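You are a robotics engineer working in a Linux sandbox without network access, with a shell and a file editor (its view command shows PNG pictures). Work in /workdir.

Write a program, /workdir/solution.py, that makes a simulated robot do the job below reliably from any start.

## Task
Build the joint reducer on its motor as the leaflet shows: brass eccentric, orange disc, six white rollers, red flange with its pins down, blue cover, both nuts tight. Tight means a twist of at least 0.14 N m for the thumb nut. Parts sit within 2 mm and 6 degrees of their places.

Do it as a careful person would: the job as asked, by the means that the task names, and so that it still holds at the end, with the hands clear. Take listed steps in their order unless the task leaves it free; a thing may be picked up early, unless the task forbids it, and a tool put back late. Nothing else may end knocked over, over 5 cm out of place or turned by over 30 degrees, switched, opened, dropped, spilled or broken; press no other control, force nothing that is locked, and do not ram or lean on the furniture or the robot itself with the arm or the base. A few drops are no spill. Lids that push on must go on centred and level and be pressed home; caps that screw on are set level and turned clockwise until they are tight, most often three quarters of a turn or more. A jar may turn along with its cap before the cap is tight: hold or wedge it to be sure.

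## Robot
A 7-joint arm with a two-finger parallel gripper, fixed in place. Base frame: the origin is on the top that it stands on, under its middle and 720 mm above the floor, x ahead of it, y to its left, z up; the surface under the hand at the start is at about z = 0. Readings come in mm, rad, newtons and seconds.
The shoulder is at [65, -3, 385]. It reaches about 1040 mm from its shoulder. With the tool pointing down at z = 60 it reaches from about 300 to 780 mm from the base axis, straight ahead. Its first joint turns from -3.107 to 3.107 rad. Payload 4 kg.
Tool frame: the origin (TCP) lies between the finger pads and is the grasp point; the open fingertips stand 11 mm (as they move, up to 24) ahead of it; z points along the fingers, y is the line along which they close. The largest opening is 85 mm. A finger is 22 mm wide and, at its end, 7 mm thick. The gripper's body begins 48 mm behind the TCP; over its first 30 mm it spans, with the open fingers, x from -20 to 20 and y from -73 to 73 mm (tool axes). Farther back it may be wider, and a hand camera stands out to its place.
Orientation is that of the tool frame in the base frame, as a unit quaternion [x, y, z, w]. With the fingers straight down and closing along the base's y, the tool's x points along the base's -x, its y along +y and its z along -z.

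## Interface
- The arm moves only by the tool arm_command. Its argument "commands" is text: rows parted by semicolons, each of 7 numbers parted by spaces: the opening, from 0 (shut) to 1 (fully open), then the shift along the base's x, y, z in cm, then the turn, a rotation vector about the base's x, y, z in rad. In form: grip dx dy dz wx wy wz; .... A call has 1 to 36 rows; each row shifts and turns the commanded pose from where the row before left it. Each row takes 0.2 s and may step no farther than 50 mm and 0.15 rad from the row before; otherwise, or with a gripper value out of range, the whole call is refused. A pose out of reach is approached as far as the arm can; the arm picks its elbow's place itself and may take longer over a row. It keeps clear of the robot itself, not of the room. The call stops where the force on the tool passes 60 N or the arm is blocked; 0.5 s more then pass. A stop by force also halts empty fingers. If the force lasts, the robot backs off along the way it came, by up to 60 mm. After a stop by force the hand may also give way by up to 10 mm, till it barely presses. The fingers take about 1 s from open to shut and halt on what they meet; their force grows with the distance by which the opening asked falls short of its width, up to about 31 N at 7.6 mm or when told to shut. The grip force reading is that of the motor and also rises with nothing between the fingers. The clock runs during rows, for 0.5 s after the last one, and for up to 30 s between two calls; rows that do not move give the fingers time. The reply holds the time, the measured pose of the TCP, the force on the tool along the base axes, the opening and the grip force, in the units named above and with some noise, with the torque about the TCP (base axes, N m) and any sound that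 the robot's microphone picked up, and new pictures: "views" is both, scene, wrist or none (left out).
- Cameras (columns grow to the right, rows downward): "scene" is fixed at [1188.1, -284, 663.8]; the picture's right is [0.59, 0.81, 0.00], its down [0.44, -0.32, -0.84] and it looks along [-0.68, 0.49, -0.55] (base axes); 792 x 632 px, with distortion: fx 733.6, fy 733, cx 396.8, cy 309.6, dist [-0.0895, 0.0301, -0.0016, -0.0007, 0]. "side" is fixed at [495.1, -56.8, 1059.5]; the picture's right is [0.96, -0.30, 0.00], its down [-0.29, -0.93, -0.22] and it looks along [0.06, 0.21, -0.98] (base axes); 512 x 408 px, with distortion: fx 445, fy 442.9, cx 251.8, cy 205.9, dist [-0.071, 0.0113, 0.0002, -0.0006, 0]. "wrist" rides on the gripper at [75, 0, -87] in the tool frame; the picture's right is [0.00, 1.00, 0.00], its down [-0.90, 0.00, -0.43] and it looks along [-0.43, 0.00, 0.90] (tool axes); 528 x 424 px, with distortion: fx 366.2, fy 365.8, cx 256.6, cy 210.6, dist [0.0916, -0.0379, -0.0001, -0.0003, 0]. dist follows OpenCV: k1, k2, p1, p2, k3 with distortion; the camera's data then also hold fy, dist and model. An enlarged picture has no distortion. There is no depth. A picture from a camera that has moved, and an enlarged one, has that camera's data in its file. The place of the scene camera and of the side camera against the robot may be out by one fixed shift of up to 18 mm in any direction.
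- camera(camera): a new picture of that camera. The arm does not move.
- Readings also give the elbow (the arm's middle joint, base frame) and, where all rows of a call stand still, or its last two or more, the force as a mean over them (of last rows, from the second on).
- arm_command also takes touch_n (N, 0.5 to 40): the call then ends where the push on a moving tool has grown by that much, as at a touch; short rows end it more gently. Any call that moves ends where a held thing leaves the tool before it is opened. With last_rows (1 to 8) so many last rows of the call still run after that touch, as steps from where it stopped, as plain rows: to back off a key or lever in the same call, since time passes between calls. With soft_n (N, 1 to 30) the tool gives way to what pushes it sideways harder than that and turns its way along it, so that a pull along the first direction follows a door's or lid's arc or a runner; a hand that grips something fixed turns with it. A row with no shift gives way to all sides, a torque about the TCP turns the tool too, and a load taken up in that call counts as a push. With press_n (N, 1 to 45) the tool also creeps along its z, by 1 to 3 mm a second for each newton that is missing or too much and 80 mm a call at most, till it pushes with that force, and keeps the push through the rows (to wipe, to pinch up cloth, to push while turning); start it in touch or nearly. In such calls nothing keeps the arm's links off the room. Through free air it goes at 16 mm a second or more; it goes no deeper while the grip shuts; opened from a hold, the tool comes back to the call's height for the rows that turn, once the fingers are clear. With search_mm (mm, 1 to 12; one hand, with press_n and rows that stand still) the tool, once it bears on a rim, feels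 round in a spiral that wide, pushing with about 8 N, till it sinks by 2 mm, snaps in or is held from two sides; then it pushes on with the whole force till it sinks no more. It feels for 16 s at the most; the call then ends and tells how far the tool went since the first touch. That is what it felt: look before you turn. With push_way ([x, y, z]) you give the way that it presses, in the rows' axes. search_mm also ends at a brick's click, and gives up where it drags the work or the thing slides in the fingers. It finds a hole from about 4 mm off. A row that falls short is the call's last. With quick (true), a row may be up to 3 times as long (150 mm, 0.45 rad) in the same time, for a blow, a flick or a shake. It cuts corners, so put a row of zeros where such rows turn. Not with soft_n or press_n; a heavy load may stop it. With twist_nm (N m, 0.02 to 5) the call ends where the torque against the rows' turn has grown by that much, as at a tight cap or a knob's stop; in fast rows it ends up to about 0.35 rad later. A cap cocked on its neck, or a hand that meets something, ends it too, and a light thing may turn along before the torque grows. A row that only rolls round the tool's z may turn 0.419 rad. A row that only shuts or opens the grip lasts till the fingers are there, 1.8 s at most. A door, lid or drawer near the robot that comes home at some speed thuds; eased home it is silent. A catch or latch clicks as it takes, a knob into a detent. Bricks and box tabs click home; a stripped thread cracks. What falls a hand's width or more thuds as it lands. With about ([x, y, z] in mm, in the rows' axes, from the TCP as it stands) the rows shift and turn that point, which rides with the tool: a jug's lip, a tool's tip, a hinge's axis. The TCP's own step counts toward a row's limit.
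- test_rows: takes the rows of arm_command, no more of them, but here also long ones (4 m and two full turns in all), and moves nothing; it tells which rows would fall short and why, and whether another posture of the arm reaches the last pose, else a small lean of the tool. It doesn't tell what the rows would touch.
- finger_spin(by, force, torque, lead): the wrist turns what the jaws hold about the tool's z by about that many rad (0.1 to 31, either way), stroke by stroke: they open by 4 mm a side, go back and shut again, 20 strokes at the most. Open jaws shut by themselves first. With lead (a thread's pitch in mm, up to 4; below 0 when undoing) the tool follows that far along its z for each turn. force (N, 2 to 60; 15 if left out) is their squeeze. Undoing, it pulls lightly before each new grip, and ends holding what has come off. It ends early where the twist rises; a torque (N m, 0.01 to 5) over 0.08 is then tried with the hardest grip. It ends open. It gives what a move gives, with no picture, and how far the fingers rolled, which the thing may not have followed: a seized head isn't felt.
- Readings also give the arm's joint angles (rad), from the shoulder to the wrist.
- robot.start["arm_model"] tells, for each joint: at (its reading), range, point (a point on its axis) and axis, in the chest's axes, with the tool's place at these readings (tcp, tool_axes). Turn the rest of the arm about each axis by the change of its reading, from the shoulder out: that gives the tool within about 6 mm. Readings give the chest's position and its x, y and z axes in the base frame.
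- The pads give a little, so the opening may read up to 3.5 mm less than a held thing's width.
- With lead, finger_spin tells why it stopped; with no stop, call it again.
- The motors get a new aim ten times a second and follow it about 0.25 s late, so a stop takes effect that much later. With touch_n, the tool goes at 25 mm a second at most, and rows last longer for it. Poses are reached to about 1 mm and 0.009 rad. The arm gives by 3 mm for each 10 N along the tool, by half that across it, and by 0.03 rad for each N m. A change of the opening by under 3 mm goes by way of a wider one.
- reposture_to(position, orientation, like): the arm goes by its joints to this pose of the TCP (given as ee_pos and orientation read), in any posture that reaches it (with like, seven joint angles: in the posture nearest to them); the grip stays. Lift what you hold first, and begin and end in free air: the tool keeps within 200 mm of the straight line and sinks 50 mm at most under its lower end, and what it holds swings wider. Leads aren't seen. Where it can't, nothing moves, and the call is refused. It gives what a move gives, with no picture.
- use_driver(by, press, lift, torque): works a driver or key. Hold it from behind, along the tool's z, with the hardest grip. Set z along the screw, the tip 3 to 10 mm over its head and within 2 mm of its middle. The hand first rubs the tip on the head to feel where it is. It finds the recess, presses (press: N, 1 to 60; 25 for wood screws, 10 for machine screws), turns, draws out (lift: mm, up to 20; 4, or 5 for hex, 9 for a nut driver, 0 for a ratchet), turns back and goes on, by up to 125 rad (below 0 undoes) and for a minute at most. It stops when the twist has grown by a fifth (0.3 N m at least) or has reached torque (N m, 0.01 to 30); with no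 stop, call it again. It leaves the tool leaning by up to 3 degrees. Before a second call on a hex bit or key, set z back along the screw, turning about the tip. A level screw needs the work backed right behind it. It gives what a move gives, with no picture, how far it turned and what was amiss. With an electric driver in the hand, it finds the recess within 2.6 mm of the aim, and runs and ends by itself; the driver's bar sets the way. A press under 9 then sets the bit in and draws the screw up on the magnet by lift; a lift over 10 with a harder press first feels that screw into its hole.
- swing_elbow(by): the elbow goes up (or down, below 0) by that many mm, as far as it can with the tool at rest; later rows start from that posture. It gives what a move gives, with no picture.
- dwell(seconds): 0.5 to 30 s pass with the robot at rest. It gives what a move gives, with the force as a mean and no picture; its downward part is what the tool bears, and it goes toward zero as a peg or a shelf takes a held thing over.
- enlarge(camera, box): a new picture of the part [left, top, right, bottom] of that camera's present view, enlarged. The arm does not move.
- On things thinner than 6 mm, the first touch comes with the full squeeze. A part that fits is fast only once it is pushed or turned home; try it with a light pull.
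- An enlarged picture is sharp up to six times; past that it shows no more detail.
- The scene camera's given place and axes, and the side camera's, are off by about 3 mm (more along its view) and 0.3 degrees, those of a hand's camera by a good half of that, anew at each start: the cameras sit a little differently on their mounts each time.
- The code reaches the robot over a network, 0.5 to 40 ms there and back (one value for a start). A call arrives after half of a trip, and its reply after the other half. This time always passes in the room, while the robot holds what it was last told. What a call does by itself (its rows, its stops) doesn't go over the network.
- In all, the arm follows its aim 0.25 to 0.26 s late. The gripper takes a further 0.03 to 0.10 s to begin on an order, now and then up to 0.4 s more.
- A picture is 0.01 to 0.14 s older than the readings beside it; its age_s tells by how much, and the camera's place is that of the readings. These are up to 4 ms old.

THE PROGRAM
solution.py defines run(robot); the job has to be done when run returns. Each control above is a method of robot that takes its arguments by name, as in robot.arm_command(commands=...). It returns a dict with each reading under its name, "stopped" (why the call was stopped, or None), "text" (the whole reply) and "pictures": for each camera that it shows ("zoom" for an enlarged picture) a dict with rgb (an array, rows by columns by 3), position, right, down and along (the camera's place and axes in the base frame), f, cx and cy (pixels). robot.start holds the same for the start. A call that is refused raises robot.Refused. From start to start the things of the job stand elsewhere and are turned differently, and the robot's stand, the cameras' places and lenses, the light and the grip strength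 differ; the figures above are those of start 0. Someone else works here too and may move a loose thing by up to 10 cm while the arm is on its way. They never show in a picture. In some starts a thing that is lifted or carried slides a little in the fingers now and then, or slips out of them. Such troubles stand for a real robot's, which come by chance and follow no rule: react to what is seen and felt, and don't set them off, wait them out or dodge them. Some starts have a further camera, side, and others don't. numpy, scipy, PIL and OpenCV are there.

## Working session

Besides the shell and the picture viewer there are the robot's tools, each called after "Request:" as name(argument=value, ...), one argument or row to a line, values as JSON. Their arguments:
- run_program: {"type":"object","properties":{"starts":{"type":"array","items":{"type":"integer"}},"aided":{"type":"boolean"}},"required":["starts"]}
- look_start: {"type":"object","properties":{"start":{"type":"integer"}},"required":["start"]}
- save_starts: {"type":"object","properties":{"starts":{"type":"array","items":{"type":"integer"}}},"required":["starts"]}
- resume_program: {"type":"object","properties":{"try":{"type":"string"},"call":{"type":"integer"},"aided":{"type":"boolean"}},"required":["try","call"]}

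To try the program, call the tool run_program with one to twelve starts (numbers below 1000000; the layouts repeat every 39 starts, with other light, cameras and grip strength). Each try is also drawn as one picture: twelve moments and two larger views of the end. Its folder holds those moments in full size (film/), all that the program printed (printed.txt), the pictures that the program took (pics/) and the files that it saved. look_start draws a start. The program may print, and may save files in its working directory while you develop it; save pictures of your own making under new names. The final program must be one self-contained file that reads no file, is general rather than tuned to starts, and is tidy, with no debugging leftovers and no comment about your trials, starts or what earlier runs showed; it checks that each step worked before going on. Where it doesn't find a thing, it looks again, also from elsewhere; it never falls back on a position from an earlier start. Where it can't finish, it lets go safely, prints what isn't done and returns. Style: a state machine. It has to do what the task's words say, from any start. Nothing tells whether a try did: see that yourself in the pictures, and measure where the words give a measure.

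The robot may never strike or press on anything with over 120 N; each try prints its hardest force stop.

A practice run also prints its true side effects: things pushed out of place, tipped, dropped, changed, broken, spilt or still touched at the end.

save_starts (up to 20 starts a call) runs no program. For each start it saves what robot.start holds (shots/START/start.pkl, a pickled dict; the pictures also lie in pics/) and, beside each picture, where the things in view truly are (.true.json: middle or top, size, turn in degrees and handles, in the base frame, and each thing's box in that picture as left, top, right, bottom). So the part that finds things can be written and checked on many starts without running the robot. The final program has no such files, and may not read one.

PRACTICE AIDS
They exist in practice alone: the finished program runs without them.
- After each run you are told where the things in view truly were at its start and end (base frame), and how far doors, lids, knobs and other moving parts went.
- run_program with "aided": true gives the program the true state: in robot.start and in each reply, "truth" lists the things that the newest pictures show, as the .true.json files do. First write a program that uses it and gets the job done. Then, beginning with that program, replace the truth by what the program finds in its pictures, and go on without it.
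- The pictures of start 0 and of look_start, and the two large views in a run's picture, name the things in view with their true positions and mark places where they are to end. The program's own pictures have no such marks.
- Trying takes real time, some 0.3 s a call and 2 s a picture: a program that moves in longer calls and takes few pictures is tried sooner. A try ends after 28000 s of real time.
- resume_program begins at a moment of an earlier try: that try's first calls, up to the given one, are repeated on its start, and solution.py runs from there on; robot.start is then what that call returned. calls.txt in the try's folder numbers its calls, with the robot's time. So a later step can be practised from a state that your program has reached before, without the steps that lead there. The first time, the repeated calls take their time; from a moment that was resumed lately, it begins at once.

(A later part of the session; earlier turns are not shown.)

```bash
cd /workdir && cat src/e_find.py src/d_vision.py
```

```text
# ---------------------------------------------------------------- finding things in pictures

def motor_guesses(view, count=3):
    """Places where the picture has a dark patch of the motor's size in lighter surroundings, the likeliest first."""
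    tone = np.log(view.smooth.max(axis=2) - 16)
    pixels = np.dstack(np.meshgrid(np.arange(0, view.size[0], 2.0), np.arange(0, view.size[1], 2.0)))
    places = view.on_level(pixels, 60.0)
    scale = view.f / np.maximum((places - view.camera.p) @ view.camera.axis, 50.0)[..., None]

    def around(radius):
        return np.array([sample(tone, pixels + scale * radius * flat(k * TAU / 20)[:2], cv2.BORDER_REPLICATE) for k in range(20)])

    merit = (np.percentile(np.maximum(around(56), around(72)), 10, axis=0)
             - np.percentile(np.vstack([around(13), around(26)]), 65, axis=0))
    merit[(np.linalg.norm(places, axis=2) > 950) | (PEDESTAL.distance(places) < 80)] = -np.inf
    guesses = []
    for _ in range(count):
        guesses.append(at_height(places[np.unravel_index(merit.argmax(), merit.shape)], 0))
        merit[np.linalg.norm(places - guesses[-1], axis=2) < 130] = -np.inf
    return guesses


def fit_motor(view, place):
    rough = best(slide(Thing(MOTOR, Pose(place, turn_z(yaw))), view, 25, 2.0) for yaw in np.radians(np.arange(0, 180, 4)))
    return best(refine(Thing(MOTOR, rough.pose.turned(UP * k * TAU / 6)), [view], (5, 5, 3, 0, 0, 0.1),
                       reaches=(4, 3, 2, 1.2, 0.8, 0.5)) for k in range(3))


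def calibrate(sightings):
    """The motor's pose and the hand camera's mounting error that best explain (view, motor's pose in it) pairs."""
    probes = np.array([[40, 0, 95], [-20, 35, 95], [-20, -35, 95], [0, 0, 10.0]])
    first = Pose(at_height(sightings[-1][1].p, 0), turn_z(sightings[-1][1].yaw))

    def unpack(x):
        return nudged(first, np.array([x[0], x[1], 0, 0, 0, x[2]])), Pose(x[3:6], turn(x[6:]))

    def misses(x):
        motor, error = unpack(x)
        seen = [(view.project(motor @ probes, view.stated @ error) - view.project(pose @ probes)) / view.f
                for view, pose in sightings]
        return np.concatenate([np.ravel(seen) / 0.0007, x[3:6] / (1.5, 1.5, 2.5), x[6:] / 0.003])

    return unpack(optimize.least_squares(misses, np.zeros(9), x_scale=[1, 1, 0.01, 1, 1, 1] + [0.003] * 3, loss="soft_l1").x)


def find_oblongs(shape, corners, views, known, count, least, suits=lambda pose: True):
    """Up to count things of this shape, tried with each (corner, its edge's azimuth) at the end of a straight edge."""
    poses, level = [], corners[0][0][2]
    for view in views if count else []:
        ends = view.on_level(view.segments, level)
        ends = ends[np.linalg.norm(ends[:, 0] - ends[:, 1], axis=1) > 40]
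        for a, b in ends[~view.hidden(ends.mean(axis=1) + 3 * UP, known + view.blinds)]:
            for (start, end), (corner, direction) in product(((a, b), (b, a)), corners):
                turned = turn_z(azimuth(end - start) - direction)
                poses.append(Pose(start - turned @ corner, turned))
    poses = list(filter(suits, poses))
    if not poses:
        return []
    edges = shape.edges(1000 * UP)
    edges = edges[edges[:, 2] >= level - 0.1]
    points, ahead = (np.array([pose @ (edges[:, :3] + k * unit(edges[:, 3:])) for pose in poses]) for k in (0, 1))
    lengthwise = abs(unit(edges[:, 3:])[:, 0]) > 0.9
    sides = np.column_stack([lengthwise, ~lengthwise]).astype(float)
    support, shown = 0.0, 8.0
    for view in views:
        pixels, inside = view.project(points), view.shows(points)
        normals = unit(view.project(ahead) - pixels)[..., ::-1] * (1, -1)
        support, shown = support + (view.agreement(pixels, normals, 2.0) * inside) @ sides, shown + inside @ sides
    scores, found = (support / shown).min(axis=1), []
    for k in np.argsort(-scores)[:60]:
        if len(found) < count and scores[k] > least and all(
                thing.distance(poses[k].p[None] + 5 * UP, 50.0)[0] > 30 for thing in known + found):
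            thing = refine(Thing(shape, poses[k]), views, (3, 3, 0, 0, 0, 0.03), known, reaches=(4, 2.5, 1.5, 1.0))
            found += [thing] * int(thing.score > 0.55)
    return found


def find_fixtures(views, motor, known):
    """Those not yet known of the two leaflets, which face the motor, and the two boards."""
    have = [thing.shape for thing in known].count
    found = find_oblongs(LEAFLET, [((-210, 0, 1.5), 0), ((210, 0, 1.5), np.pi)], views, known, 2 - have(LEAFLET), 0.24,
                         lambda pose: (pose.inverse() @ motor.pose.p)[1] < -70)
    for board in (PEG_BOARD, DISC_HOLDER):
        x, y, z = board.solids[0].high
        corners = [((-x, -y, z), 0), ((-x, -y, z), np.pi / 2), ((x, -y, z), np.pi), ((x, -y, z), np.pi / 2)]
        found += find_oblongs(board, corners, views, known + found, 1 - have(board), 0.42)
    return found


def closed_outlines(view):
    """For each pixel, how fully edges enclose it at the distance of a small part's outline."""
    scale = view.scale(view.on_level(view.size / 2, 15.0))
    field_, shares = view.edge_field(0.5), []
    for angle in np.arange(16) * TAU / 16:
        across = field_ @ np.float32([np.cos(2 * angle), np.sin(2 * angle)])
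        ends = np.round(np.outer((5.5, 14.0), flat(angle)[:2]) * scale).astype(int)
        reach = abs(ends).max()
        spoke = cv2.line(np.zeros((2 * reach + 1,) * 2, np.uint8), *(tuple(map(int, end + reach)) for end in ends), 1)
        shares.append(cv2.dilate(across, spoke, borderValue=0))
    return cv2.GaussianBlur(np.sort(shares, axis=0)[:11].mean(axis=0), (0, 0), 1.5 * scale)


HUES = {FLANGE: (-25, 25), DISC: (30, 63), ECCENTRIC: (64, 115), COVER: (-165, -105)}
PALE = (ROLLER, NUT)
VIVID = 0.38
TILTS = (0, 30, 52, 72, 90, 120, 150, 180)


def bench_tint(views):
    return np.median(np.vstack([view.tint[::8, ::8].reshape(-1, 2) for view in views]), axis=0)


def clues(view, plain):
    """Pixels where something stands out from the bench's plain tint, as (strength, pixel, shapes that it may have)."""
    scale, found = view.scale(view.on_level(view.size / 2, 15.0)), []
    tint, light = view.tint - plain, np.log(view.smooth.mean(axis=2) - 16)
    hue, vivid = np.degrees(np.arctan2(tint[..., 1], tint[..., 0])), np.linalg.norm(tint, axis=2) > VIVID
    for shape, (low, high) in HUES.items():
        patch = cv2.morphologyEx(np.uint8(vivid & (hue > low) & (hue < high)), cv2.MORPH_OPEN, np.ones((3, 3)))
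        _, _, boxes, middles = cv2.connectedComponentsWithStats(cv2.morphologyEx(patch, cv2.MORPH_CLOSE, np.ones((7, 7))))
        for box, middle in zip(boxes[1:], middles[1:]):
            share = box[4] / (shape.size * scale) ** 2
            if 0.45 < share < 5:
                found.append((1 + shape.size / 10 + min(share, 2) / 4, middle, (shape,)))
    closed = closed_outlines(view)
    inner, outer = (scale * np.vstack([circle_of(16, radius) for radius in radii]) for radii in ((2, 4, 6), (20, 26)))
    for pixel in np.argwhere((closed == cv2.dilate(closed, np.ones((int(14 * scale),) * 2))) & (closed > 0.44))[:, ::-1]:
        strength, colour = closed[pixel[1], pixel[0]], np.median(sample(tint, pixel + inner), axis=0)
        inside, around = (sample(light, pixel + offsets, cv2.BORDER_REPLICATE) for offsets in (inner, outer))
        if np.linalg.norm(colour) > VIVID and colour[1] > 0:
            found.append((strength / 2, pixel.astype(float), ()))
        elif strength > 0.55 or np.percentile(inside, 70) > np.median(around) + 0.03:
            found.append((strength, pixel.astype(float), PALE))
    return found


def attitudes(shape, tilts):
    """The turns in which a part is looked for, at these tilts in degrees."""
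    for tilt in np.radians([tilt for tilt in tilts if tilt <= 90 or not shape.reversible]):
        for heading in np.linspace(0, TAU, max(1, round(20 * np.sin(tilt))), endpoint=False):
            yield turn_z(heading) @ turn([0, tilt, 0])


def match(shapes, tilts, levels, pixel, views, others):
    """The part, resting on one of the levels, that best explains the views; the first of them shows it at the pixel."""
    view, guesses = views[0], []
    for shape, level in product(shapes, levels):
        reach = 4 + 0.25 * shape.size
        spins = [Pose(np.zeros(3), turn_z(a)) for a in np.arange(0, TAU / shape.fold, 3 / shape.size)]
        step, upright, tilted = max(0.8, reach / 9), [], []
        for turned in attitudes(shape, tilts):
            heights = shape.surface @ turned[2]
            middle = view.on_level(pixel, level - heights.min() + 0.3 * heights.max())
            pose = Pose(at_height(middle, level - heights.min()), turned)
            if is_upright(pose):
                upright += [slide(Thing(shape, pose @ spin), view, reach, step, others) for spin in spins]
            else:
                tilted.append(slide(Thing(shape, pose), view, reach, max(step, 1.3), others))
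        guesses += likeliest(upright, 2)
        guesses += [best(slide(Thing(shape, thing.pose @ spin), view, 3, step, others) for spin in spins[::2])
                    for thing in likeliest(tilted, 3)]
    fits = []
    for thing in guesses:
        tilt = 0.0 if is_upright(thing.pose) else 0.15
        fit = refine(thing, views, (2, 2, 1.5, tilt, tilt, 0.15), others)
        fits.append(replace(fit, shown=fit.shown * (0.9 if tilt else 1.0)))
    return likeliest(fits, 1)[0]


def is_upright(pose):
    return abs(pose.axis[2]) > 0.99


def identify(shapes, place, views, things, sure=0.6):
    """The part that the views show near the place: standing if that is sure enough, else in any attitude."""
    others = in_the_way(place, views, things)
    where = levels_near(place, others), views[0].project(place), views, others
    thing = match(shapes, (0, 180), *where)
    return thing if thing.score > sure and thing.pose.axis[2] > 0 else match(shapes, TILTS, *where)


def in_the_way(place, views, things):
    """Those of the things that may hide something near the place from the views."""
    sights = np.vstack([place + np.outer(np.arange(0, 200, 20), unit(view.camera.p - place)) for view in views])
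    return [thing for thing in things if thing.distance(sights, 60.0).min() < 55]


def levels_near(place, things):
    """The heights on which something at this place may rest."""
    columns = np.array([(place[0] + x, place[1] + y, 0.0) for x, y in [(0, 0), *circle_of(6, 7.0)]])
    heights = np.arange(0.5, max(24, place[2]))
    points = columns[:, None] + np.outer(heights, UP)
    solid = np.any([np.zeros(points.shape[:2], bool)] + [thing.distance(points, 1.0) < 0 for thing in things], axis=0)
    tops = {float(top) for top in (solid * (heights + 0.5)).max(axis=1)}
    return sorted(top for top in tops if place[2] - 45 < top < heights[-1] - 1) or [0.0]


def find_parts(views, known, plain):
    """The parts that the views show on the bench beside the known things, and clutter where it is something else."""
    found, tried = [], []
    fixtures = [thing for thing in known if not isinstance(thing.shape, Part) and thing.shape is not CLUTTER]
    small = [thing for thing in known if thing not in fixtures]
    small += [Thing(thing.shape.knobs, thing.pose) for thing in fixtures if thing.shape.knobs.solids]
    every = [(view, *clue) for view in views for clue in clues(view, plain)]
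    for view, _, pixel, shapes in sorted(every, key=lambda clue: -clue[1]):
        place, sight = view.on_level(pixel, 22.0), np.array([view.on_level(pixel, z) for z in range(6, 45, 3)])
        alike = [thing for thing in small + found if len(shapes) != 1 or thing.shape in shapes]
        if (view.hidden(place[None], fixtures + view.blinds)[0] or any(thing.distance(sight, 9.0).min() < 2.5 for thing in alike)
                or sum(apart(place, other) < 12 for other, kind in tried if kind == shapes) >= 2):
            continue
        tried.append((place, shapes))
        showing = [other for other in views if other is not view and other.shows(place, 12)
                   and not other.hidden(place[None], fixtures + other.blinds)[0]]
        showing = [view] + sorted(showing, key=lambda other: -unit(other.camera.p - place)[2])[:3]
        thing = identify(shapes, place, showing, known + found) if shapes else None
        score, evidence = (0.4, 0.7) if shapes is PALE else (0.45, 2.0)
        if thing and thing.score > score and thing.evidence > evidence * thing.shape.size:
            found.append(thing)
        elif len(shapes) != 1 and all(other.distance(sight, 30.0).min() > 18 for other in known + found):
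            found.append(Thing(CLUTTER, Pose(at_height(view.on_level(pixel, 12.0), 0))))
    return found


def bare_ground(views, fixtures, parts, plain):
    """Points among the things, each with how far it is to where the views show neither bare bench nor a part."""
    ticks = np.arange(-800, 801, 8.0)
    points = np.dstack([*np.meshgrid(ticks, ticks), np.zeros((len(ticks),) * 2)]).reshape(-1, 3)
    bare = np.zeros(len(points), bool)
    for view in views:
        shown = np.flatnonzero(view.shows(points) & ~bare)
        shown = shown[~view.hidden(points[shown], fixtures + view.blinds)]
        x, y = view.project(points[shown]).astype(int).T
        bare[shown] = (np.linalg.norm(view.tint[y, x] - plain, axis=1) < 0.11) | view.hidden(points[shown], parts)
    bare = cv2.medianBlur(np.uint8(bare.reshape(len(ticks), -1)), 3)
    among = cv2.convexHull(np.float32([thing.pose.p[:2] for thing in fixtures + parts]))
    return [(point, room) for point, room in zip(points, 8.0 * ndimage.distance_transform_edt(bare).ravel())
            if room > 20 and cv2.pointPolygonTest(among, point[:2].tolist(), True) > -30]


# ---------------------------------------------------------------- fitting shapes to pictures

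class View:
    """A picture without distortion, with its camera."""

    def __init__(self, picture, mount_error=Pose(np.zeros(3)), blinds=()):
        self.f, self.middle = picture["f"], np.array([picture["cx"], picture["cy"]])
        self.rgb = np.ascontiguousarray(picture["rgb"])
        if "dist" in picture:
            lens = [np.array([[self.f, 0, picture["cx"]], [0, fy, picture["cy"]], [0, 0, 1]])
                    for fy in (picture["fy"], self.f)]
            maps = cv2.initUndistortRectifyMap(lens[0], np.array(picture["dist"]), None, lens[1],
                                               self.rgb.shape[1::-1], cv2.CV_32FC1)
            self.rgb = cv2.remap(self.rgb, *maps, cv2.INTER_CUBIC, borderMode=cv2.BORDER_REPLICATE)
        self.stated = stated_camera(picture)
        self.camera = self.stated @ mount_error
        self.blinds = list(blinds)
        self.size = np.array(self.rgb.shape[1::-1])
        self.smooth = cv2.GaussianBlur(self.rgb.astype(np.float32) + 24, (0, 0), 0.7)
        self.fields = {}
        self.grain = max(0.0025, float(np.percentile(self.gradients()[2][::3, ::3], 35)))

    def project(self, points, camera=None):
        local = (camera or self.camera).inverse() @ points
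        return self.middle + self.f * local[..., :2] / np.maximum(local[..., 2:], 1.0)

    def rays(self, pixels):
        offsets = (np.asarray(pixels, float) - self.middle) / self.f
        return np.concatenate([offsets, np.ones_like(offsets[..., :1])], axis=-1) @ self.camera.R.T

    def on_level(self, pixels, z):
        rays = self.rays(pixels)
        return self.camera.p + rays * (z - self.camera.p[2]) / np.minimum(rays[..., 2:], -1e-3)

    def scale(self, point):
        """Pixels per mm at this point."""
        return self.f / max((point - self.camera.p) @ self.camera.axis, 1.0)

    def shows(self, points, border=3):
        pixels = self.project(points)
        return np.all((pixels >= border) & (pixels < self.size - border), axis=-1)

    def hidden(self, points, things):
        """Which of these points lie behind one of the things."""
        runs, behind = 0.88 * (self.camera.p - points), np.zeros(len(points), bool)
        for thing in things:
            behind |= thing.crosses(points, runs)
        return behind

    def gradients(self):
        """The colour gradient's doubled-angle parts and its strength, against the brightness around it."""
        level = 8 * cv2.blur(self.smooth.mean(axis=2), (7, 7))[..., None]
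        dx, dy = cv2.Sobel(self.smooth, cv2.CV_32F, 1, 0) / level, cv2.Sobel(self.smooth, cv2.CV_32F, 0, 1) / level
        a, b = (dx * dx - dy * dy).mean(axis=2), 2 * (dx * dy).mean(axis=2)
        return a, b, np.sqrt((dx * dx + dy * dy).mean(axis=2))

    def edge_field(self, spread):
        """For each pixel the direction of the edges near it, as a doubled angle, of length 1 on a clear edge."""
        spread = round(spread * 2) / 2
        if spread not in self.fields:
            a, b, strength = self.gradients()
            power = cv2.morphologyEx(strength, cv2.MORPH_TOPHAT, np.ones((9, 9))) ** 2
            clear = power / (power + (4 * self.grain) ** 2 + 0.25 * cv2.dilate(power, np.ones((5, 5))))
            field_ = np.dstack([a, b]) * (clear / (strength ** 2 + 1e-12))[..., None]
            self.fields[spread] = 1.25 * cv2.GaussianBlur(field_, (0, 0), spread) * np.hypot(1, spread / 1.5) if spread else 1.25 * field_
        return self.fields[spread]

    @cached_property
    def tint(self):
        """For each pixel its redness and yellowness."""
        return -np.diff(np.log(np.maximum(self.smooth - 16, 1)), axis=2)

    @cached_property
    def segments(self):
        """The straight edges, in brightness or in colour, as pairs of pixels."""
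        warmth = cv2.GaussianBlur(self.tint.sum(axis=2), (0, 0), 1.0)
        images = (self.rgb.mean(axis=2), 128 + 250 * (warmth - np.median(warmth)))
        found = [cv2.createLineSegmentDetector().detect(np.uint8(np.clip(image, 0, 255)))[0] for image in images]
        return np.vstack([np.zeros((0, 2, 2))] + [lines.reshape(-1, 2, 2) for lines in found if lines is not None])

    def outline(self, thing, others=()):
        """The thing's edge samples that this view should show: points in its own frame, pixels, normals, weights."""
        edges = thing.shape.edges(thing.pose.inverse() @ self.camera.p)
        edges = edges[self.shows(thing.pose @ edges[:, :3])]
        edges = edges[~self.hidden(thing.pose @ edges[:, :3], [thing, *others, *self.blinds])]
        pixels = self.project(thing.pose @ edges[:, :3])
        along = self.project(thing.pose @ (edges[:, :3] + 0.01 * edges[:, 3:])) - pixels
        weights = np.linalg.norm(along, axis=1) / (0.01 * self.scale(thing.pose.p))
        return edges[:, :3], pixels, unit(along)[:, ::-1] * (1, -1), np.minimum(weights, 2.0)

    def agreement(self, pixels, normals, spread=0.0):
        """How well the picture's edges run as the samples say, from -1 to 1; pixels may have a leading axis."""
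        found = sample(self.edge_field(spread), pixels)
        x, y = normals[..., 0], normals[..., 1]
        return found[..., 0] * (x * x - y * y) + found[..., 1] * 2 * x * y

    def nearest_edges(self, pixels, normals, reach):
        """For each sample, how far along its normal the most likely edge lies, and how sure that is."""
        steps = np.arange(-np.ceil(reach) - 1.5, np.ceil(reach) + 1.6, 0.5)
        across = pixels[:, None] + steps[:, None] * normals[:, None]
        sideways = (normals[:, ::-1] * (1, -1))[:, None]
        profile = sum(sample(self.smooth, across + k * sideways, cv2.BORDER_REPLICATE) for k in (-1.3, 0, 1.3)) / 3
        slope = np.sqrt(((profile[:, 2:] - profile[:, :-2]) ** 2).mean(axis=2)) / profile.mean(axis=(1, 2))[:, None]
        before, here, after = slope[:, :-2], slope[:, 1:-1], slope[:, 2:]
        merit = np.where((here >= before) & (here > after), np.sqrt(here) * np.exp(-(steps[2:-2] / reach) ** 2), 0)
        peak = np.arange(len(pixels)), merit.argmax(axis=1)
        bend = np.minimum(before[peak] - 2 * here[peak] + after[peak], -1e-9)
        offsets = steps[2:-2][peak[1]] + np.clip(0.25 * (before[peak] - after[peak]) / bend, -0.25, 0.25)
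        return offsets, (merit[peak] > 0) * here[peak] ** 2 / (here[peak] ** 2 + (5 * self.grain) ** 2)


def sample(image, pixels, border=cv2.BORDER_CONSTANT):
    grid = np.asarray(pixels, np.float32).reshape(-1, pixels.shape[-2], 2)
    found = cv2.remap(image, grid, None, cv2.INTER_LINEAR, borderMode=border)
    return found.reshape(pixels.shape[:-1] + image.shape[2:])


def refine(thing, views, slack, others=(), reaches=(2.0, 1.2, 0.8, 0.5, 0.4), frame=np.eye(3)):
    """Fits the thing's pose to the edges in the views; slack is how far it may shift and turn along frame's axes."""
    basis = (np.kron(np.eye(2), frame) * slack)[:, np.flatnonzero(slack)]
    change, probes = np.zeros(basis.shape[1]), np.eye(basis.shape[1])
    for reach in reaches:
        pose = nudged(thing.pose, basis @ change)
        errors, slopes, weights = [], [], []
        for view in views:
            points, pixels, normals, lengths = view.outline(Thing(thing.shape, pose), others)
            if len(points) > 5:
                scale = view.scale(pose @ points.mean(axis=0))
                offsets, sure = view.nearest_edges(pixels, normals, max(1.5, reach * scale))
                moved = np.array([view.project(nudged(thing.pose, basis @ (change + 0.01 * probe)) @ points) for probe in probes])
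                errors.append(-offsets / scale)
                slopes.append(((moved - pixels) * normals).sum(axis=2).T / (0.01 * scale))
                weights.append(lengths * sure)
        if not errors:
            return Thing(thing.shape, thing.pose, 0.0)
        errors, slopes, weights, step = np.concatenate(errors), np.vstack(slopes), np.concatenate(weights), 0 * change
        for _ in range(6):
            pull = 0.25 * weights / ((0.3 * reach) ** 2 + (errors + slopes @ step) ** 2)
            step = -np.linalg.solve(slopes.T @ (pull[:, None] * slopes) + probes, slopes.T @ (pull * errors) + change)
        change = change + step
    return rated(Thing(thing.shape, nudged(thing.pose, basis @ change)), views, others)


def rated(thing, views, others=()):
    """The thing with its score in these views."""
    total, length = 0.0, 8.0
    for view in views:
        _, pixels, normals, weights = view.outline(thing, others)
        if len(pixels):
            near = pixels + np.array([-0.7, 0, 0.7])[:, None, None] * normals
            total += view.agreement(near, normals).max(axis=0) @ weights
            length += weights.sum()
    return Thing(thing.shape, thing.pose, total / length, length)


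def slide(thing, view, reach, step, others=()):
    """The thing at the level shift, up to reach, where its outline fits the view best."""
    points, pixels, normals, weights = view.outline(thing, others)
    if len(pixels) < 10:
        return Thing(thing.shape, thing.pose, 0.0)
    shifts, anchor = level_shifts(reach, step), thing.pose @ points.mean(axis=0)
    moves = view.project(anchor + shifts) - view.project(anchor)
    scores = view.agreement(pixels + moves[:, None], normals, 0.5 * step * view.scale(anchor)) @ weights / (weights.sum() + 8)
    return Thing(thing.shape, thing.pose.shifted(shifts[scores.argmax()]), scores.max(), weights.sum())


@lru_cache
def level_shifts(reach, step):
    ticks = np.arange(-np.ceil(reach / step), np.ceil(reach / step) + 1) * step
    return np.array([(x, y, 0.0) for x in ticks for y in ticks if np.hypot(x, y) <= reach + step / 2])


def best(things):
    return max(things, key=lambda thing: thing.score)


def likeliest(things, count):
    return sorted(things, key=lambda thing: -thing.evidence)[:count]
```

```bash
cd /workdir && cat src/c_shapes.py; cat dev/hooks.py dev/digest.py dev/ed.py dev/build.py
```

```text
# ---------------------------------------------------------------- shapes

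SKIN = 0.05
CHANCE = 0.25


def slab(starts, runs, low, high):
    """The shares of the runs at which they enter and leave the span from low to high."""
    runs = np.where(runs == 0, 1e-9, runs)
    a, b = (low + SKIN - starts) / runs, (high - SKIN - starts) / runs
    return np.maximum(np.minimum(a, b), 0), np.minimum(np.maximum(a, b), 1)


@dataclass(frozen=True)
class Drum:
    """An upright cylinder with chamfered rims."""
    radius: float
    low: float
    high: float
    chamfer: float = 0.0
    x: float = 0.0
    y: float = 0.0

    def distance(self, points):
        out = np.hypot(points[..., 0] - self.x, points[..., 1] - self.y) - self.radius
        over = np.maximum(points[..., 2] - self.high, self.low - points[..., 2])
        inside = np.maximum(np.maximum(out, over), (out + over + self.chamfer) * 0.7071)
        return np.where((out > 0) & (over > 0), np.maximum(np.hypot(out, over), inside), inside)

    def crosses(self, starts, runs):
        """Which of the lines from the starts along the runs pass through it; both are given axis by axis."""
        x, y, crossing = starts[0] - self.x, starts[1] - self.y, False
        square = runs[0] ** 2 + runs[1] ** 2 + 1e-9
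        nearest = -(x * runs[0] + y * runs[1]) / square
        for narrower, shorter in {(self.chamfer, 0.0), (0.0, self.chamfer)}:
            half = np.sqrt(np.maximum(nearest ** 2 + ((self.radius - narrower - SKIN) ** 2 - x * x - y * y) / square, 0))
            enter, leave = slab(starts[2], runs[2], self.low + shorter, self.high - shorter)
            crossing |= np.maximum(enter, nearest - half) < np.minimum(leave, nearest + half)
        return crossing

    def edges(self, eye):
        c = self.chamfer
        rims = {(self.radius, self.high - c), (self.radius - c, self.high), (self.radius, self.low + c),
                (self.radius - c, self.low)}
        found = [ring(radius, z, self.x, self.y) for radius, z in sorted(rims)]
        middle = np.array([self.x, self.y, 0.0])
        if apart(eye, middle) > 1.5 * self.radius:
            for side in (-1, 1):
                foot = middle + self.radius * flat(azimuth(eye - middle) + side * np.arccos(self.radius / apart(eye, middle)))
                found.append(line(foot + UP * (self.low + c), foot + UP * (self.high - c)))
        return found

    def surface(self, spacing):
        rim = [self.radius * flat(a) for a in spaced(0, TAU * self.radius, spacing) / self.radius]
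        return np.array([point + (self.x, self.y, z) for point in rim for z in spaced(self.low, self.high, spacing)])


@dataclass(frozen=True)
class Block:
    """A box between two corners, tilted about x."""
    low: tuple
    high: tuple
    tilt: float = 0.0

    def distance(self, points):
        if self.tilt:
            points = points @ turn([self.tilt, 0, 0])
        x, y, z = (np.maximum(points[..., k] - self.high[k], self.low[k] - points[..., k]) for k in range(3))
        outside = np.sqrt(np.maximum(x, 0) ** 2 + np.maximum(y, 0) ** 2 + np.maximum(z, 0) ** 2)
        return outside + np.minimum(np.maximum(np.maximum(x, y), z), 0)

    def crosses(self, starts, runs):
        if self.tilt:
            starts, runs = turn([-self.tilt, 0, 0]) @ starts, turn([-self.tilt, 0, 0]) @ runs
        enter, leave = slab(starts, runs, np.array(self.low)[:, None], np.array(self.high)[:, None])
        return enter.max(axis=0) < leave.min(axis=0)

    def edges(self, eye):
        corners = [np.where(np.unravel_index(i, (2, 2, 2)), self.high, self.low) for i in range(8)]
        return [line(corners[i], corners[i | bit]) for i in range(8) for bit in (1, 2, 4) if not i & bit]

    def surface(self, spacing):
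        grid = np.array(list(product(*(spaced(a, b, spacing) for a, b in zip(self.low, self.high)))))
        grid = grid @ turn([-self.tilt, 0, 0])
        return grid[self.distance(grid) > -1e-6]


def spaced(start, end, spacing):
    return np.linspace(start, end, int(np.ceil((end - start) / spacing)) + 1)


def ring(radius, z, x=0.0, y=0.0, start=0.0, end=TAU):
    """An edge is an array of samples: a point, then the step along the edge that the sample stands for."""
    count = int(np.clip(radius * (end - start) / 0.9, 8, 72))
    angles = start + (np.arange(count) + 0.5) * (end - start) / count
    cos, sin, step = np.cos(angles), np.sin(angles), radius * (end - start) / count
    return np.column_stack([x + radius * cos, y + radius * sin, 0 * cos + z, -step * sin, step * cos, 0 * cos])


def line(a, b):
    a, b = np.array(a, float), np.array(b, float)
    count = int(np.clip(np.linalg.norm(b - a) / 0.9, 2, 24))
    points = a + np.outer((np.arange(count) + 0.5) / count, b - a)
    return np.hstack([points, np.tile((b - a) / count, (count, 1))])


@dataclass(frozen=True, eq=False)
class Shape:
    """Solids that hide and obstruct, and further edges such as those of holes."""
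    name: str
    solids: tuple
    marks: tuple = ()
    outlined: int = None

    def distance(self, points):
        return np.min([solid.distance(points) for solid in self.solids], axis=0)

    def edges(self, eye):
        return np.vstack([*self.marks, *(edge for solid in self.solids[:self.outlined] for edge in solid.edges(eye))])

    @cached_property
    def surface(self):
        return np.vstack([solid.surface(4.0 if isinstance(solid, Drum) else 40.0) for solid in self.solids])

    @cached_property
    def knobs(self):
        """Its pins, posts and bolts, which may be taken for small parts."""
        return Shape("knobs", tuple(solid for solid in self.solids if isinstance(solid, Drum) and solid.radius < 13))

    @cached_property
    def size(self):
        """The radius of the ball round its origin that holds it."""
        return np.linalg.norm(self.surface, axis=1).max()


@dataclass(frozen=True, eq=False)
class Part(Shape):
    """A shape to be fitted: the fingers take its band and reach depth below the band's top."""
    band: Drum = None
    depth: float = 0.0
    fold: int = 24
    reversible: bool = False
    lobed: bool = False

    def turns(self):
        """The turns about its axis that leave it the same."""
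        return [Pose(np.zeros(3), turn_z(k * TAU / self.fold)) for k in range(self.fold)]


@dataclass(eq=False)
class Thing:
    shape: Shape
    pose: Pose
    score: float = 1.0
    shown: float = 0.0
    refusals: int = 0

    @property
    def evidence(self):
        """Score is the share of its outline that pictures bear out and shown the length that they could: this beyond chance."""
        return (self.score - CHANCE) * self.shown

    def distance(self, points, beyond=np.inf):
        """The points' distances from it; those that are sure to exceed beyond are given as that."""
        near = (points - self.pose.p) ** 2 @ np.ones(3) < (self.shape.size + beyond) ** 2
        distances = np.full(points.shape[:-1], beyond)
        if near.any():
            distances[near] = self.shape.distance(self.pose.inverse() @ points[near])
        return distances

    def crosses(self, starts, runs):
        """Which of the lines from the starts along the runs pass through it."""
        starts, runs = (self.pose.inverse() @ starts).T, (runs @ self.pose.R).T
        nearest = starts - runs * np.clip((starts * runs).sum(axis=0) / (runs ** 2).sum(axis=0), -1, 0)
        if not np.any((nearest ** 2).sum(axis=0) < self.shape.size ** 2):
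            return False
        return np.any([solid.crosses(starts, runs) for solid in self.shape.solids], axis=0)


def circle_of(count, radius):
    return [tuple(radius * flat(k * TAU / count)[:2]) for k in range(count)]


def d_outline(radius, across, z, x=0.0):
    """The edge of a circle with a flat toward +x."""
    angle = np.arccos(across / radius)
    end = radius * np.sin(angle)
    return ring(radius, z, x, 0, angle, TAU - angle), line((x + across, -end, z), (x + across, end, z))


def lobed_outline(z):
    angles = np.linspace(0, TAU, 101)
    radii = 25.4 + 2.54 * np.cos(5 * angles) - 0.16 * np.cos(10 * angles)
    corners = np.column_stack([radii * np.cos(angles), radii * np.sin(angles), 0 * angles + z])
    return np.hstack([(corners[1:] + corners[:-1]) / 2, np.diff(corners, axis=0)])


def printed_frame(half, low, high):
    """The lower edge and the sides of an oblong on a leaflet's face."""
    corners = Pose(1.5 * UP, turn([LEAFLET_SLOPE, 0, 0])) @ [(-half, high, 0), (-half, low, 0), (half, low, 0), (half, high, 0)]
    return [line(a, b) for a, b in zip(corners, corners[1:])]


# The motor's frame lies on the bench under its shaft, with x along the two studs, toward the shaft's flat.
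PLATE_TOP, PIN_CIRCLE, THROW = 72.0, 33.0, 2.5
PIN_HEIGHT, STUD_HEIGHT, SHAFT_HEIGHT = 28.0, 37.5, 18.8
MOTOR = Shape("motor", (
    Drum(41.85, 64.3, PLATE_TOP), Block((-54.1, -49, 0), (54.1, 49, 8.2)),
    *(Drum(2.97, 69, PLATE_TOP + (PIN_HEIGHT if k % 3 else STUD_HEIGHT), 1.35 if k % 3 else 1.0, *at)
      for k, at in enumerate(circle_of(6, PIN_CIRCLE))),
    *(Drum(4.15, 7, 11.6, 0, x, y) for x in (-46, 46) for y in (-41, 41)),
    Drum(3.95, 69, PLATE_TOP + SHAFT_HEIGHT, 1.0), Block((-29, -29, 8), (29, 29, 64))), outlined=12)
SHAFT_END = Shape("shaft", (Drum(2.5, 80, PLATE_TOP + SHAFT_HEIGHT - 0.1),),
                  (*d_outline(2.95, 2.0, PLATE_TOP + SHAFT_HEIGHT), *d_outline(3.95, 3.0, PLATE_TOP + SHAFT_HEIGHT - 1)), 0)

LOBE_CONTACT = 8.6

# A part's frame lies at its middle, with z up as it is to be fitted.
ECCENTRIC = Part("eccentric", (Drum(8.97, -6, 6, 0.7),), (*d_outline(4.95, 3.97, 6, THROW), *d_outline(4.95, 3.97, -6, THROW)),
                 band=Drum(8.97, -6, 6), depth=8.0, fold=1, reversible=True)
DISC = Part("disc", (Drum(23, -5, 4.4), *(Drum(10, -5, 4.4, 0, *at) for at in circle_of(5, 18))),
            (lobed_outline(4.5), ring(9.58, 5), *(ring(5.8, 5, *at) for at in circle_of(5, 18))), 0,
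            band=Drum(26.9, -5, 5, x=THROW), depth=8.0, fold=5, reversible=True, lobed=True)
ROLLER = Part("roller", (Drum(6.97, -10, 10, 0.6),), tuple(ring(radius, end * z) for radius, z in ((3.8, 10), (3.2, 9.4)) for end in (-1, 1)),
              band=Drum(6.97, -10, 10), depth=7.0, reversible=True)
FLANGE = Part("flange", (Drum(22.45, -10.6, -4.6), Drum(10, -6, 19.5, 0.8),
                         *(Drum(2.95, -19.5, -10, 0.8, *at) for at in circle_of(5, 18))),
              band=Drum(10, -4, 19.5), depth=13.0, fold=5)
COVER = Part("cover", (Drum(40.85, -9, -3.3), Drum(16.3, -3.4, 9)),
             (ring(11.5, 9), *(ring(3.9, -3.3, *at) for at in circle_of(6, 33.2))),
             band=Drum(16.3, -3, 9), depth=9.5, fold=6)
NUT = Part("nut", (Drum(12.1, 3.1, 13), Drum(6.95, -13, 4, 0.5)), (ring(3.6, -13),), band=Drum(12.1, 3.1, 13), depth=8.0)

# A leaflet's frame lies at the middle of its lower edge; the space behind it counts as taken.
BOARD_TOP, LEAFLET_SLOPE = 9.0, np.radians(60.4)
LEAFLET = Shape("leaflet", (Block((-210, 0, -150), (210, 305, 0.7), LEAFLET_SLOPE), Block((-450, 230, 0), (450, 400, 700))),
                (*printed_frame(210, 0, 303), *printed_frame(201.8, 8.2, 270)), 0)
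PEG_BOARD = Shape("peg board", (Block((-58, -70, 0), (58, 70, BOARD_TOP)),))
DISC_HOLDER = Shape("disc holder", (Block((-38, -70, 0), (38, 70, BOARD_TOP)),
                                    *(Drum(radius, 0, top, 0, 0, y) for radius, top in ((12, 17), (5, 22)) for y in (-31, 31))), outlined=1)
CLUTTER = Shape("clutter", (Drum(16, 0, 35),))
PEDESTAL = Shape("pedestal", (Block((-97, -124, 65), (129, 219, 102)), Drum(112, 0, 66), Drum(52, 100, 440, 0, 60, 0),
                              Drum(45, 100, 900, 0, -42, 170)))


def fingertip(opening):
    """How far the fingertips stand ahead of the tool's origin."""
    return np.sqrt(57.5 ** 2 - (opening / 2 - 5.7) ** 2) - 33.5


@lru_cache
def hand_shape(opening):
    tip, face = fingertip(opening), opening / 2
    finger = [(11, face, face + 7.5, tip - 38, tip), (7, face, face + 13.5, tip - 38, tip - 6.5),
              (14, face + 1, face + 18, tip - 50, tip - 38), (14, face + 1, face + 31, tip - 60, tip - 45),
              (20, 8, min(74, 58 + face), -90, tip - 60)]
    blocks = [Block((-half, min(side * inner, side * outer), back), (half, max(side * inner, side * outer), front))
              for half, inner, outer, back, front in finger for side in (-1, 1)]
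    return Shape("hand", (*blocks, Drum(41, -190, -85), Block((30, -25, -122), (97, 25, -82)), Drum(48, -350, -170),
                          Block((30, -50, -175), (77, 50, -138)), Block((-55, -20, -130), (-30, 20, -85))))


@lru_cache
def hand_points(opening):
    """Points on the hand, and the margin that each is to keep: little at the fingertips, more farther up."""
    points = np.vstack([solid.surface(4.0 if i < 4 else 8.0 if i < 8 else 17.0 if i < 12 else 26.0)
                        for i, solid in enumerate(hand_shape(opening).solids)])
    points = points[hand_shape(opening).distance(points) > -0.5]
    return points, np.interp(fingertip(opening) - points[:, 2], (25, 60, 150), (0, 2, 8))
import json,functools,pickle,time,traceback
LOG=open('log.txt','w')
def log(*a): print(*a,file=LOG,flush=True)
np.set_printoptions(precision=1,suppress=True,linewidth=220)
VIEWS=[]; TRACE=[]; STATES=[]; G={}
NAMES={'brass eccentric':ECCENTRIC,'lobed disc':DISC,'ring roller':ROLLER,'output flange':FLANGE,'reducer cover':COVER,'thumb nut':NUT}
class Spy:
    def __init__(s,r): s.r=r; s.start=r.start; s.Refused=r.Refused; s.n=0; s.last=r.start; s.truth=r.start.get('truth') or []; s.clock=0
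    def __getattr__(s,k):
        f=getattr(s.r,k)
        def g(**kw):
            rep=f(**kw); s.n+=1; s.last=rep; s.clock=rep.get('clock',s.clock)
            if k in('camera','enlarge'): s.truth=rep.get('truth') or []
            t=rep['text']
            if 'joint angles' in rep and k not in('camera','enlarge'): TRACE.append((s.n,rep['ee_pos'],rep['orientation'],rep['joint angles'],rep['gripper_width'],kw.get('commands'),time.time()))
            if k=='finger_spin' or rep.get('stopped') or 'sound' in t or 'heard' in t:
                log('     ',s.n,k,{a:b for a,b in kw.items() if a not in('commands','position','orientation','like')},'p',np.array(rep.get('ee_pos',0)),'w',rep.get('gripper_width'),'|',t[t.rfind(']]')+2:].replace('\n',' ')[:170])
            return rep
        return g
def near_truth(thing):
    T=[t for t in G['robot'].truth if NAMES.get(t['name']) is thing.shape]
    if not T: return ''
    t=min(T,key=lambda t:np.linalg.norm(thing.pose.p-t['centre']))
    return f"err{thing.pose.p-t['centre']} truetilt {t['tilt']}"
def show(t): return f"{t.shape.name[:4]}{t.pose.p.round().astype(int)}"+('' if t.shape is CLUTTER else f"t{np.degrees(angle_between(t.pose.axis,UP)):.0f}s{t.score*100:.0f}")
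def dump(t): return t and (t.shape.name,t.pose.p,t.pose.R,t.score)
_view=Rig.view
def view(self,picture):
    v=_view(self,picture); v.n=self.robot.n
    VIEWS.append(dict(n=v.n,pic={k:x for k,x in picture.items() if k!='rgb'},tool=(v.blinds[0].pose.p,v.blinds[0].pose.R),width=self.arm.width,mount=(self.mount_error.p,self.mount_error.R),truth=self.robot.truth))
    return v
Rig.view=view
_untwist=Rig.untwist
def untwist(self):
    log('   UNTWIST',self.arm.pose.p,self.arm.joints); _untwist(self)
Rig.untwist=untwist
_feel=Rig.feel_held
def feel(self,**kw):
    b=self.held.pose; v=_feel(self,**kw); h=self.held
    log('   held',self.robot.n,h.pose.p,'d',h.pose.p-b.p,np.degrees(turn_of(h.pose.R@b.R.T)),f's{h.score:.2f} w{self.arm.width}',near_truth(Thing(h.shape,v.blinds[0].pose@h.pose))); return v
Rig.feel_held=feel
_stock=Bench.take_stock
def stock(self,views,*a):
    b=list(self.loose); _stock(self,views,*a)
    new=[show(t) for t in self.loose if t not in b]; gone=[show(t) for t in b if t not in self.loose]
    if new or gone: log('   stock +',' '.join(new),' -',' '.join(gone))
Bench.take_stock=stock
_identify=identify
def identify(shapes,place,views,things,sure=None):
    t=_identify(shapes,place,views,things,*([sure] if sure else []))
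    if sure: log('   ident',[v.n for v in views],show(t),'d',t.pose.p-place,near_truth(t))
    return t
_best=best
def best(things):
    things=list(things); t=_best(things)
    if G.get('state')=='verify': log('   verify',(G['job'].seat.inverse()@t.pose).p,f'yaw{np.degrees((G["job"].seat.inverse()@t.pose).yaw):.1f} s{t.score:.2f}',[round(x.score*100) for x in things],near_truth(t))
    return t
def wrap_state(name):
    f=getattr(Job,name)
    def g(self):
        G['job']=self; G['state']=name; r=G['robot']; t0=time.process_time(); n0=r.n
        STATES.append(dict(n=r.n,state=name,done=self.done,fix=[dump(t) for t in self.bench.fixtures],loose=[dump(t) for t in self.bench.loose],fitted=[dump(t) for t in self.bench.fitted],part=dump(self.part),held=dump(self.rig.held),tool=(self.arm.pose.p,self.arm.pose.R)))
        note=''
        try:
            nxt=f(self)
            if name=='plan' and self.stance:
                l=np.degrees(np.linalg.norm(lean_and_heading(self.stance.pose)[0])); note=f'seat={self.for_seat} lean{l:.0f} m{self.stance.merit:.2f} w{self.stance.width:.0f} o{self.stance.opening:.0f} h{(self.stance.pose.inverse()@self.part.pose).p}'
            if name=='survey': note=' '.join(show(t) for t in self.bench.fixtures[1:])+f' ground{len(self.bench.ground)}'
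            if name=='choose' and self.done<12 and self.part: note=show(self.part)
            if name=='insert': note=f'{self.arm.pose.p-self.stance.pose.p}'
            return nxt
        except Exception as e:
            note=f'!!! {type(e).__name__}: {e}'
            if isinstance(e,(Trouble,r.Refused)): G.setdefault('troubles',[]).append(f'{self.done}:{name}:{str(e)[-22:]}')
            raise
        finally:
            log(f'{n0}-{r.n} [{self.done}] {name} {time.process_time()-t0:.0f}s',note)
            if name in('survey','verify','park','recover'): pickle.dump((VIEWS,STATES,np.array([[*p,d] for p,d in self.bench.ground]),self.bench.tint,self.arm.shoulder),open('views.pkl','wb'))
    g.__name__=name; setattr(Job,name,g)
for _n in 'find_motor measure_motor survey search choose inspect plan pick set_down carry insert screw verify recover give_up park'.split(): wrap_state(_n)
_run=run
def run(robot):
    G['robot']=robot=Spy(robot)
    try: _run(robot)
    except Exception: log(traceback.format_exc()); print('CRASH',traceback.format_exc()[-300:])
    j=G['job']; pickle.dump((VIEWS,STATES,np.array([[*p,d] for p,d in j.bench.ground]),j.bench.tint,j.arm.shoulder),open('views.pkl','wb'))
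    pickle.dump(TRACE,open('trace.pkl','wb'))
    print(f'calls {robot.n} cpu {time.process_time():.0f}',' '.join(G.get('troubles',[]))[:400])
import sys,re,glob,numpy as np
for d in sorted(sum((glob.glob(f'/workdir/runs/{a}*') for a in sys.argv[1:]),[])):
    L=open(d+'/log.txt').read().split('\n'); print('##',d[14:])
    S={'ident':[],'held':[],'verify':[]}; spins=[]; ins=[]
    for i,l in enumerate(L):
        w=l.split()
        if not w: continue
        if w[0]=='ident': S['ident'].append(re.search(r'([a-z])[a-z]+\[.*?\]t\d+s(-?\d+)',l).expand(r'\1\2'))
        elif w[0]=='held':
            m=re.search(r'd \[(.*?)\] \[(.*?)\] s(-?[\d.]+)',l); dd=np.array(m[1].split(),float); rr=np.array(m[2].split(),float); S['held'].append(float(m[3]))
            if np.abs(dd).max()>1.6 or np.abs(rr).max()>2.5 or float(m[3])<0.42: print('  ',l.strip()[:130],'<',[x for x in L[i:i+9] if re.match(r'\d+-',x)][0][:24])
        elif w[0]=='verify': S['verify'].append(re.search(r's(-?[\d.]+) \[',l)[1][2:])
        elif 'finger_spin' in l: spins.append(re.search(r'rolled: ([-\d.]+)',l)[1][:4]+('!' if 'twist' in l else '?'+l.split('stopped')[1][:60]+'? ' if 'stopped' in l else ''))
        elif 'search_mm' in l: ins.append(w[0]+':'+l.split('|')[1].strip()[18:34])
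        elif '!!!' in l or 'UNTWIST' in l or 'Traceback' in l or ('arm_command' in l and 'as much as was asked' not in l and 'left the tool' not in l): print('  ',l.strip()[:170])
        elif w[0]=='stock' and i>4: print('  ',l.strip()[:150])
    print('   ident',' '.join(S['ident']),'| held min %.2f'%min(S['held'],default=0),'| ver',' '.join(S['verify']),'| spin',' '.join(spins),'| srch',' '.join(ins))
def sub(path,a,b):
    path='/workdir/'+path if '/' in path else __import__('glob').glob(f'/workdir/src/{path}_*.py')[0]
    s=open(path).read(); assert s.count(a)==1,(path,a,s.count(a)); open(path,'w').write(s.replace(a,b))
def between(path,a,b,new):
    path='/workdir/'+path if '/' in path else __import__('glob').glob(f'/workdir/src/{path}_*.py')[0]
    s=open(path).read(); i=s.index(a); j=s.index(b,i) if b else len(s); open(path,'w').write(s[:i]+new+s[j:])
import sys,glob
tail=sys.argv[1:] 
s=''.join(open(f).read() for f in sorted(glob.glob('/workdir/src/*.py')))
for t in tail: s+='\n\n'+open(t).read()
open('/workdir/solution.py','w').write(s)
```

```bash
cd /workdir && python3 dev/digest.py 016 | cut -c1-260; grep -n "finger_spin" runs/016_start0/log.txt | cut -c1-330; tail -22 runs/016_start0/log.txt | cut -c1-200
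```

```text
## 016_start0
   UNTWIST [526.5 209.9 148.7] [ 0.8  0.8  0.6  1.6 -0.5  0.8  0. ]
   held 139 [-1.4 -0.2 28.5] d [-1.2 -0.2  2. ] [-0.1  0.8 -0. ] s0.55 w13.9 err[ 0.5 -2.  -1.7] truetilt 0 < 137-141 [3] carry 3s 
   held 167 [-2.6 -0.2 29. ] d [-1.5 -0.2  1.8] [0.1 0.8 0. ] s0.51 w13.2 err[-0.9 -0.7 -1. ] truetilt 1 < 156-167 [4] pick 1s 
   stock + nut[684 261  33]t147s45  -
   stock +   - roll[536 247   7]t86s41
   ident e79 d82 r71 r65 r62 r69 r73 r69 r73 r71 r71 f68 c84 c83 n53 n57 | held min 0.45 | ver 73 77 72 75 71 70 70 64 68 73 55 62 | spin 15.1 15.7 6.49! 13.7 15.7 7.85! | srch 118:it sank and bear 347:it sank and bear
## 016_start27
   UNTWIST [426.8 217.2  77.6] [ 3.1 -1.6  1.6  1.9  1.6  1.7 -2.8]
   stock + nut[ 310 -165   36]t153s43  -
   ident e80 d83 d83 r69 r66 r72 r62 r62 r69 r71 r71 r71 f67 f68 c76 c85 n61 n69 n59 | held min 0.54 | ver 79 79 66 71 69 61 59 69 67 76 64 64 | spin 14.8 15.7 6.96! 16.5 15.7 5.16! | srch 225:it sank and bear 403:it sank and bear 530:it sank and bear
## 016_start5
   40-44 [0] inspect 2s !!! Trouble: there is no eccentric where one was seen
   stock + ecce[507 300   8]t89s64  -
   154-155 [2] set_down 0s !!! Dropped: the part slipped out of the fingers
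   UNTWIST [607.5  69.6  82.8] [ 0.5  1.   0.6  1.5 -0.7  0.9 -0.1]
   stock + roll[674  23   7]t91s75  -
   217-224 [4] pick 0s !!! Dropped: the part slipped out of the fingers
   stock + roll[674  23   6]t91s76  -
   held 416 [ 0.4 -0.  28.3] d [ 0.6 -0.  -1.8] [-0.3 -0.1  0. ] s0.66 w21.7 err[-1.2 -0.2  1.4] truetilt 0 < 406-416 [8] pick 1s 
   stock +   - roll[285 259  10]t66s53
   ident e28 e69 e84 d83 d82 r72 r72 r69 r73 r67 r67 r71 r71 r72 r72 f77 f68 c78 n59 n61 | held min 0.50 | ver 76 75 71 71 69 68 65 63 66 71 57 59 | spin 14.8 15.7 6.96! 14.4 15.7 6.96! | srch 425:it sank and bear 450:it sank and bear
## 016_start6
   held 111 [ 2.2  0.4 17.8] d [-0.1 -0.   0.6] [ 0.2 -4.   0.2] s0.63 w54.5 err[ 0.7 -1.   0.1] truetilt 3 < 109-113 [1] carry 1s 
   143-148 [3] inspect 2s !!! Trouble: there is no roller where one was seen
   stock + roll[593 124   9]t0s80  -
   stock +   - roll[188 255  10]t78s50
   stock + roll[716 174  20]t32s48  -
   343-343 [9] set_down 0s !!! Trouble: there is no place to set the cover down
   343-343 [9] set_down 0s !!! Trouble: there is no place to set the cover down
   343-343 [9] set_down 0s !!! Trouble: there is no place to set the cover down
   343-343 [9] set_down 0s !!! Trouble: there is no place to set the cover down
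   343-343 [9] set_down 0s !!! Trouble: there is no place to set the cover down
   343-343 [9] set_down 0s !!! Trouble: there is no place to set the cover down
   343-343 [9] set_down 0s !!! Trouble: there is no place to set the cover down
   343-343 [9] set_down 0s !!! Trouble: there is no place to set the cover down
   343-343 [9] set_down 0s !!! Trouble: there is no place to set the cover down
   343-343 [9] set_down 0s !!! Trouble: there is no place to set the cover down
   343-343 [9] set_down 0s !!! Trouble: there is no place to set the cover down
   343-343 [9] set_down 0s !!! Trouble: there is no place to set the cover down
   343-343 [9] give_up 0s !!! Trouble: there is no place to set the cover down
   343-343 [9] set_down 0s !!! Trouble: there is no place to set the cover down
   343-343 [9] give_up 0s !!! Trouble: there is no place to set the cover down
   343-343 [9] set_down 0s !!! Trouble: there is no place to set the cover down
   343-343 [9] give_up 0s !!! Trouble: there is no place to set the cover down
   343-343 [9] set_down 0s !!! Trouble: there is no place to set the cover down
   343-343 [9] give_up 0s !!! Trouble: there is no place to set the cover down
   343-343 [9] set_down 0s !!! Trouble: there is no place to set the cover down
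   343-343 [9] give_up 0s !!! Trouble: there is no place to set the cover down
   ident e73 e83 d78 r70 r5 r73 r73 r73 r72 r75 r72 f68 c79 | held min 0.52 | ver 81 73 66 68 64 63 68 65 64 | spin  | srch 298:it sank and bear 325:it sank and bear
166:      425 finger_spin {'by': 30, 'torque': 0.2, 'lead': 1.0} p [491.4 205.2 144.5] w 37.6 |  fingers rolled: 15.184 strokes: 6
167:      426 finger_spin {'by': 30, 'torque': 0.2, 'lead': 1.0} p [492.4 205.2 142. ] w 37.6 |  fingers rolled: 15.708 strokes: 6
168:      427 finger_spin {'by': 30, 'torque': 0.2, 'lead': 1.0} p [492.  205.4 141.6] w 37.6 |  fingers rolled: 6.493 strokes: 5 stopped: the twist at the wrist rose to the torque asked for
182:      455 finger_spin {'by': 30, 'torque': 0.2, 'lead': 1.0} p [558.3 205.7 146. ] w 37.7 |  fingers rolled: 13.788 strokes: 5
183:      456 finger_spin {'by': 30, 'torque': 0.2, 'lead': 1.0} p [558.6 205.8 143.8] w 37.7 |  fingers rolled: 15.708 strokes: 6
184:      457 finger_spin {'by': 30, 'torque': 0.2, 'lead': 1.0} p [557.7 205.6 143.2] w 37.7 |  fingers rolled: 7.854 strokes: 5 stopped: the twist at the wrist rose to the torque asked for
      427 finger_spin {'by': 30, 'torque': 0.2, 'lead': 1.0} p [492.  205.4 141.6] w 37.6 |  fingers rolled: 6.493 strokes: 5 stopped: the twist at the wrist rose to the torque asked for
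424-427 [10] screw 0s 
   verify [-0.2 -0.1  0.9] yaw-0.0 s0.55 [55, 55, 16, 24, 21, 16, 7, 2, 2, 0] err[ 0.1 -0.9  0.9] truetilt 0
427-429 [11] verify 1s 
429-429 [11] choose 0s nut[633 360  12]t0s71
   ident [434, 432] nut[633 360  13]t0s57 d [0.1 0.2 0.6] err[-0.1 -1.   0.1] truetilt 0
429-435 [11] inspect 1s 
435-435 [11] plan 2s seat=True lean0 m1.75 w24 o33 h[ 0.   0.  28.6]
   held 446 [-1.3 -0.1 30.1] d [-0.4 -0.1  0.1] [ 0.1  0.3 -0. ] s0.57 w24.8 err[-0.2 -1.   0.1] truetilt 0
435-446 [11] pick 1s 
   held 448 [-1.3 -0.1 30.3] d [-0.   0.   0.1] [ 0.   0.1 -0. ] s0.49 w24.8 err[ 0.7 -0.8  0.6] truetilt 0
446-448 [11] carry 2s 
      454 arm_command {'touch_n': 4} p [557.5 203.9 147.6] w 24.8 |  stopped in row 6: the force on the tool changed by as much as was asked; the commanded pose now lies on the row's line, as far alon
448-454 [11] insert 0s [0.1 0.5 6.3]
      455 finger_spin {'by': 30, 'torque': 0.2, 'lead': 1.0} p [558.3 205.7 146. ] w 37.7 |  fingers rolled: 13.788 strokes: 5
      456 finger_spin {'by': 30, 'torque': 0.2, 'lead': 1.0} p [558.6 205.8 143.8] w 37.7 |  fingers rolled: 15.708 strokes: 6
      457 finger_spin {'by': 30, 'torque': 0.2, 'lead': 1.0} p [557.7 205.6 143.2] w 37.7 |  fingers rolled: 7.854 strokes: 5 stopped: the twist at the wrist rose to the torque asked for
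454-457 [11] screw 0s 
   verify [-0.7  0.2  1.8] yaw-0.0 s0.62 [60, 62, 51, 21, 17, 16, 13, 6, 1, 0] err[ 0.7 -1.2  1.8] truetilt 0
457-459 [12] verify 1s 
459-459 [12] choose 0s 
459-460 [12] park 0s 
```

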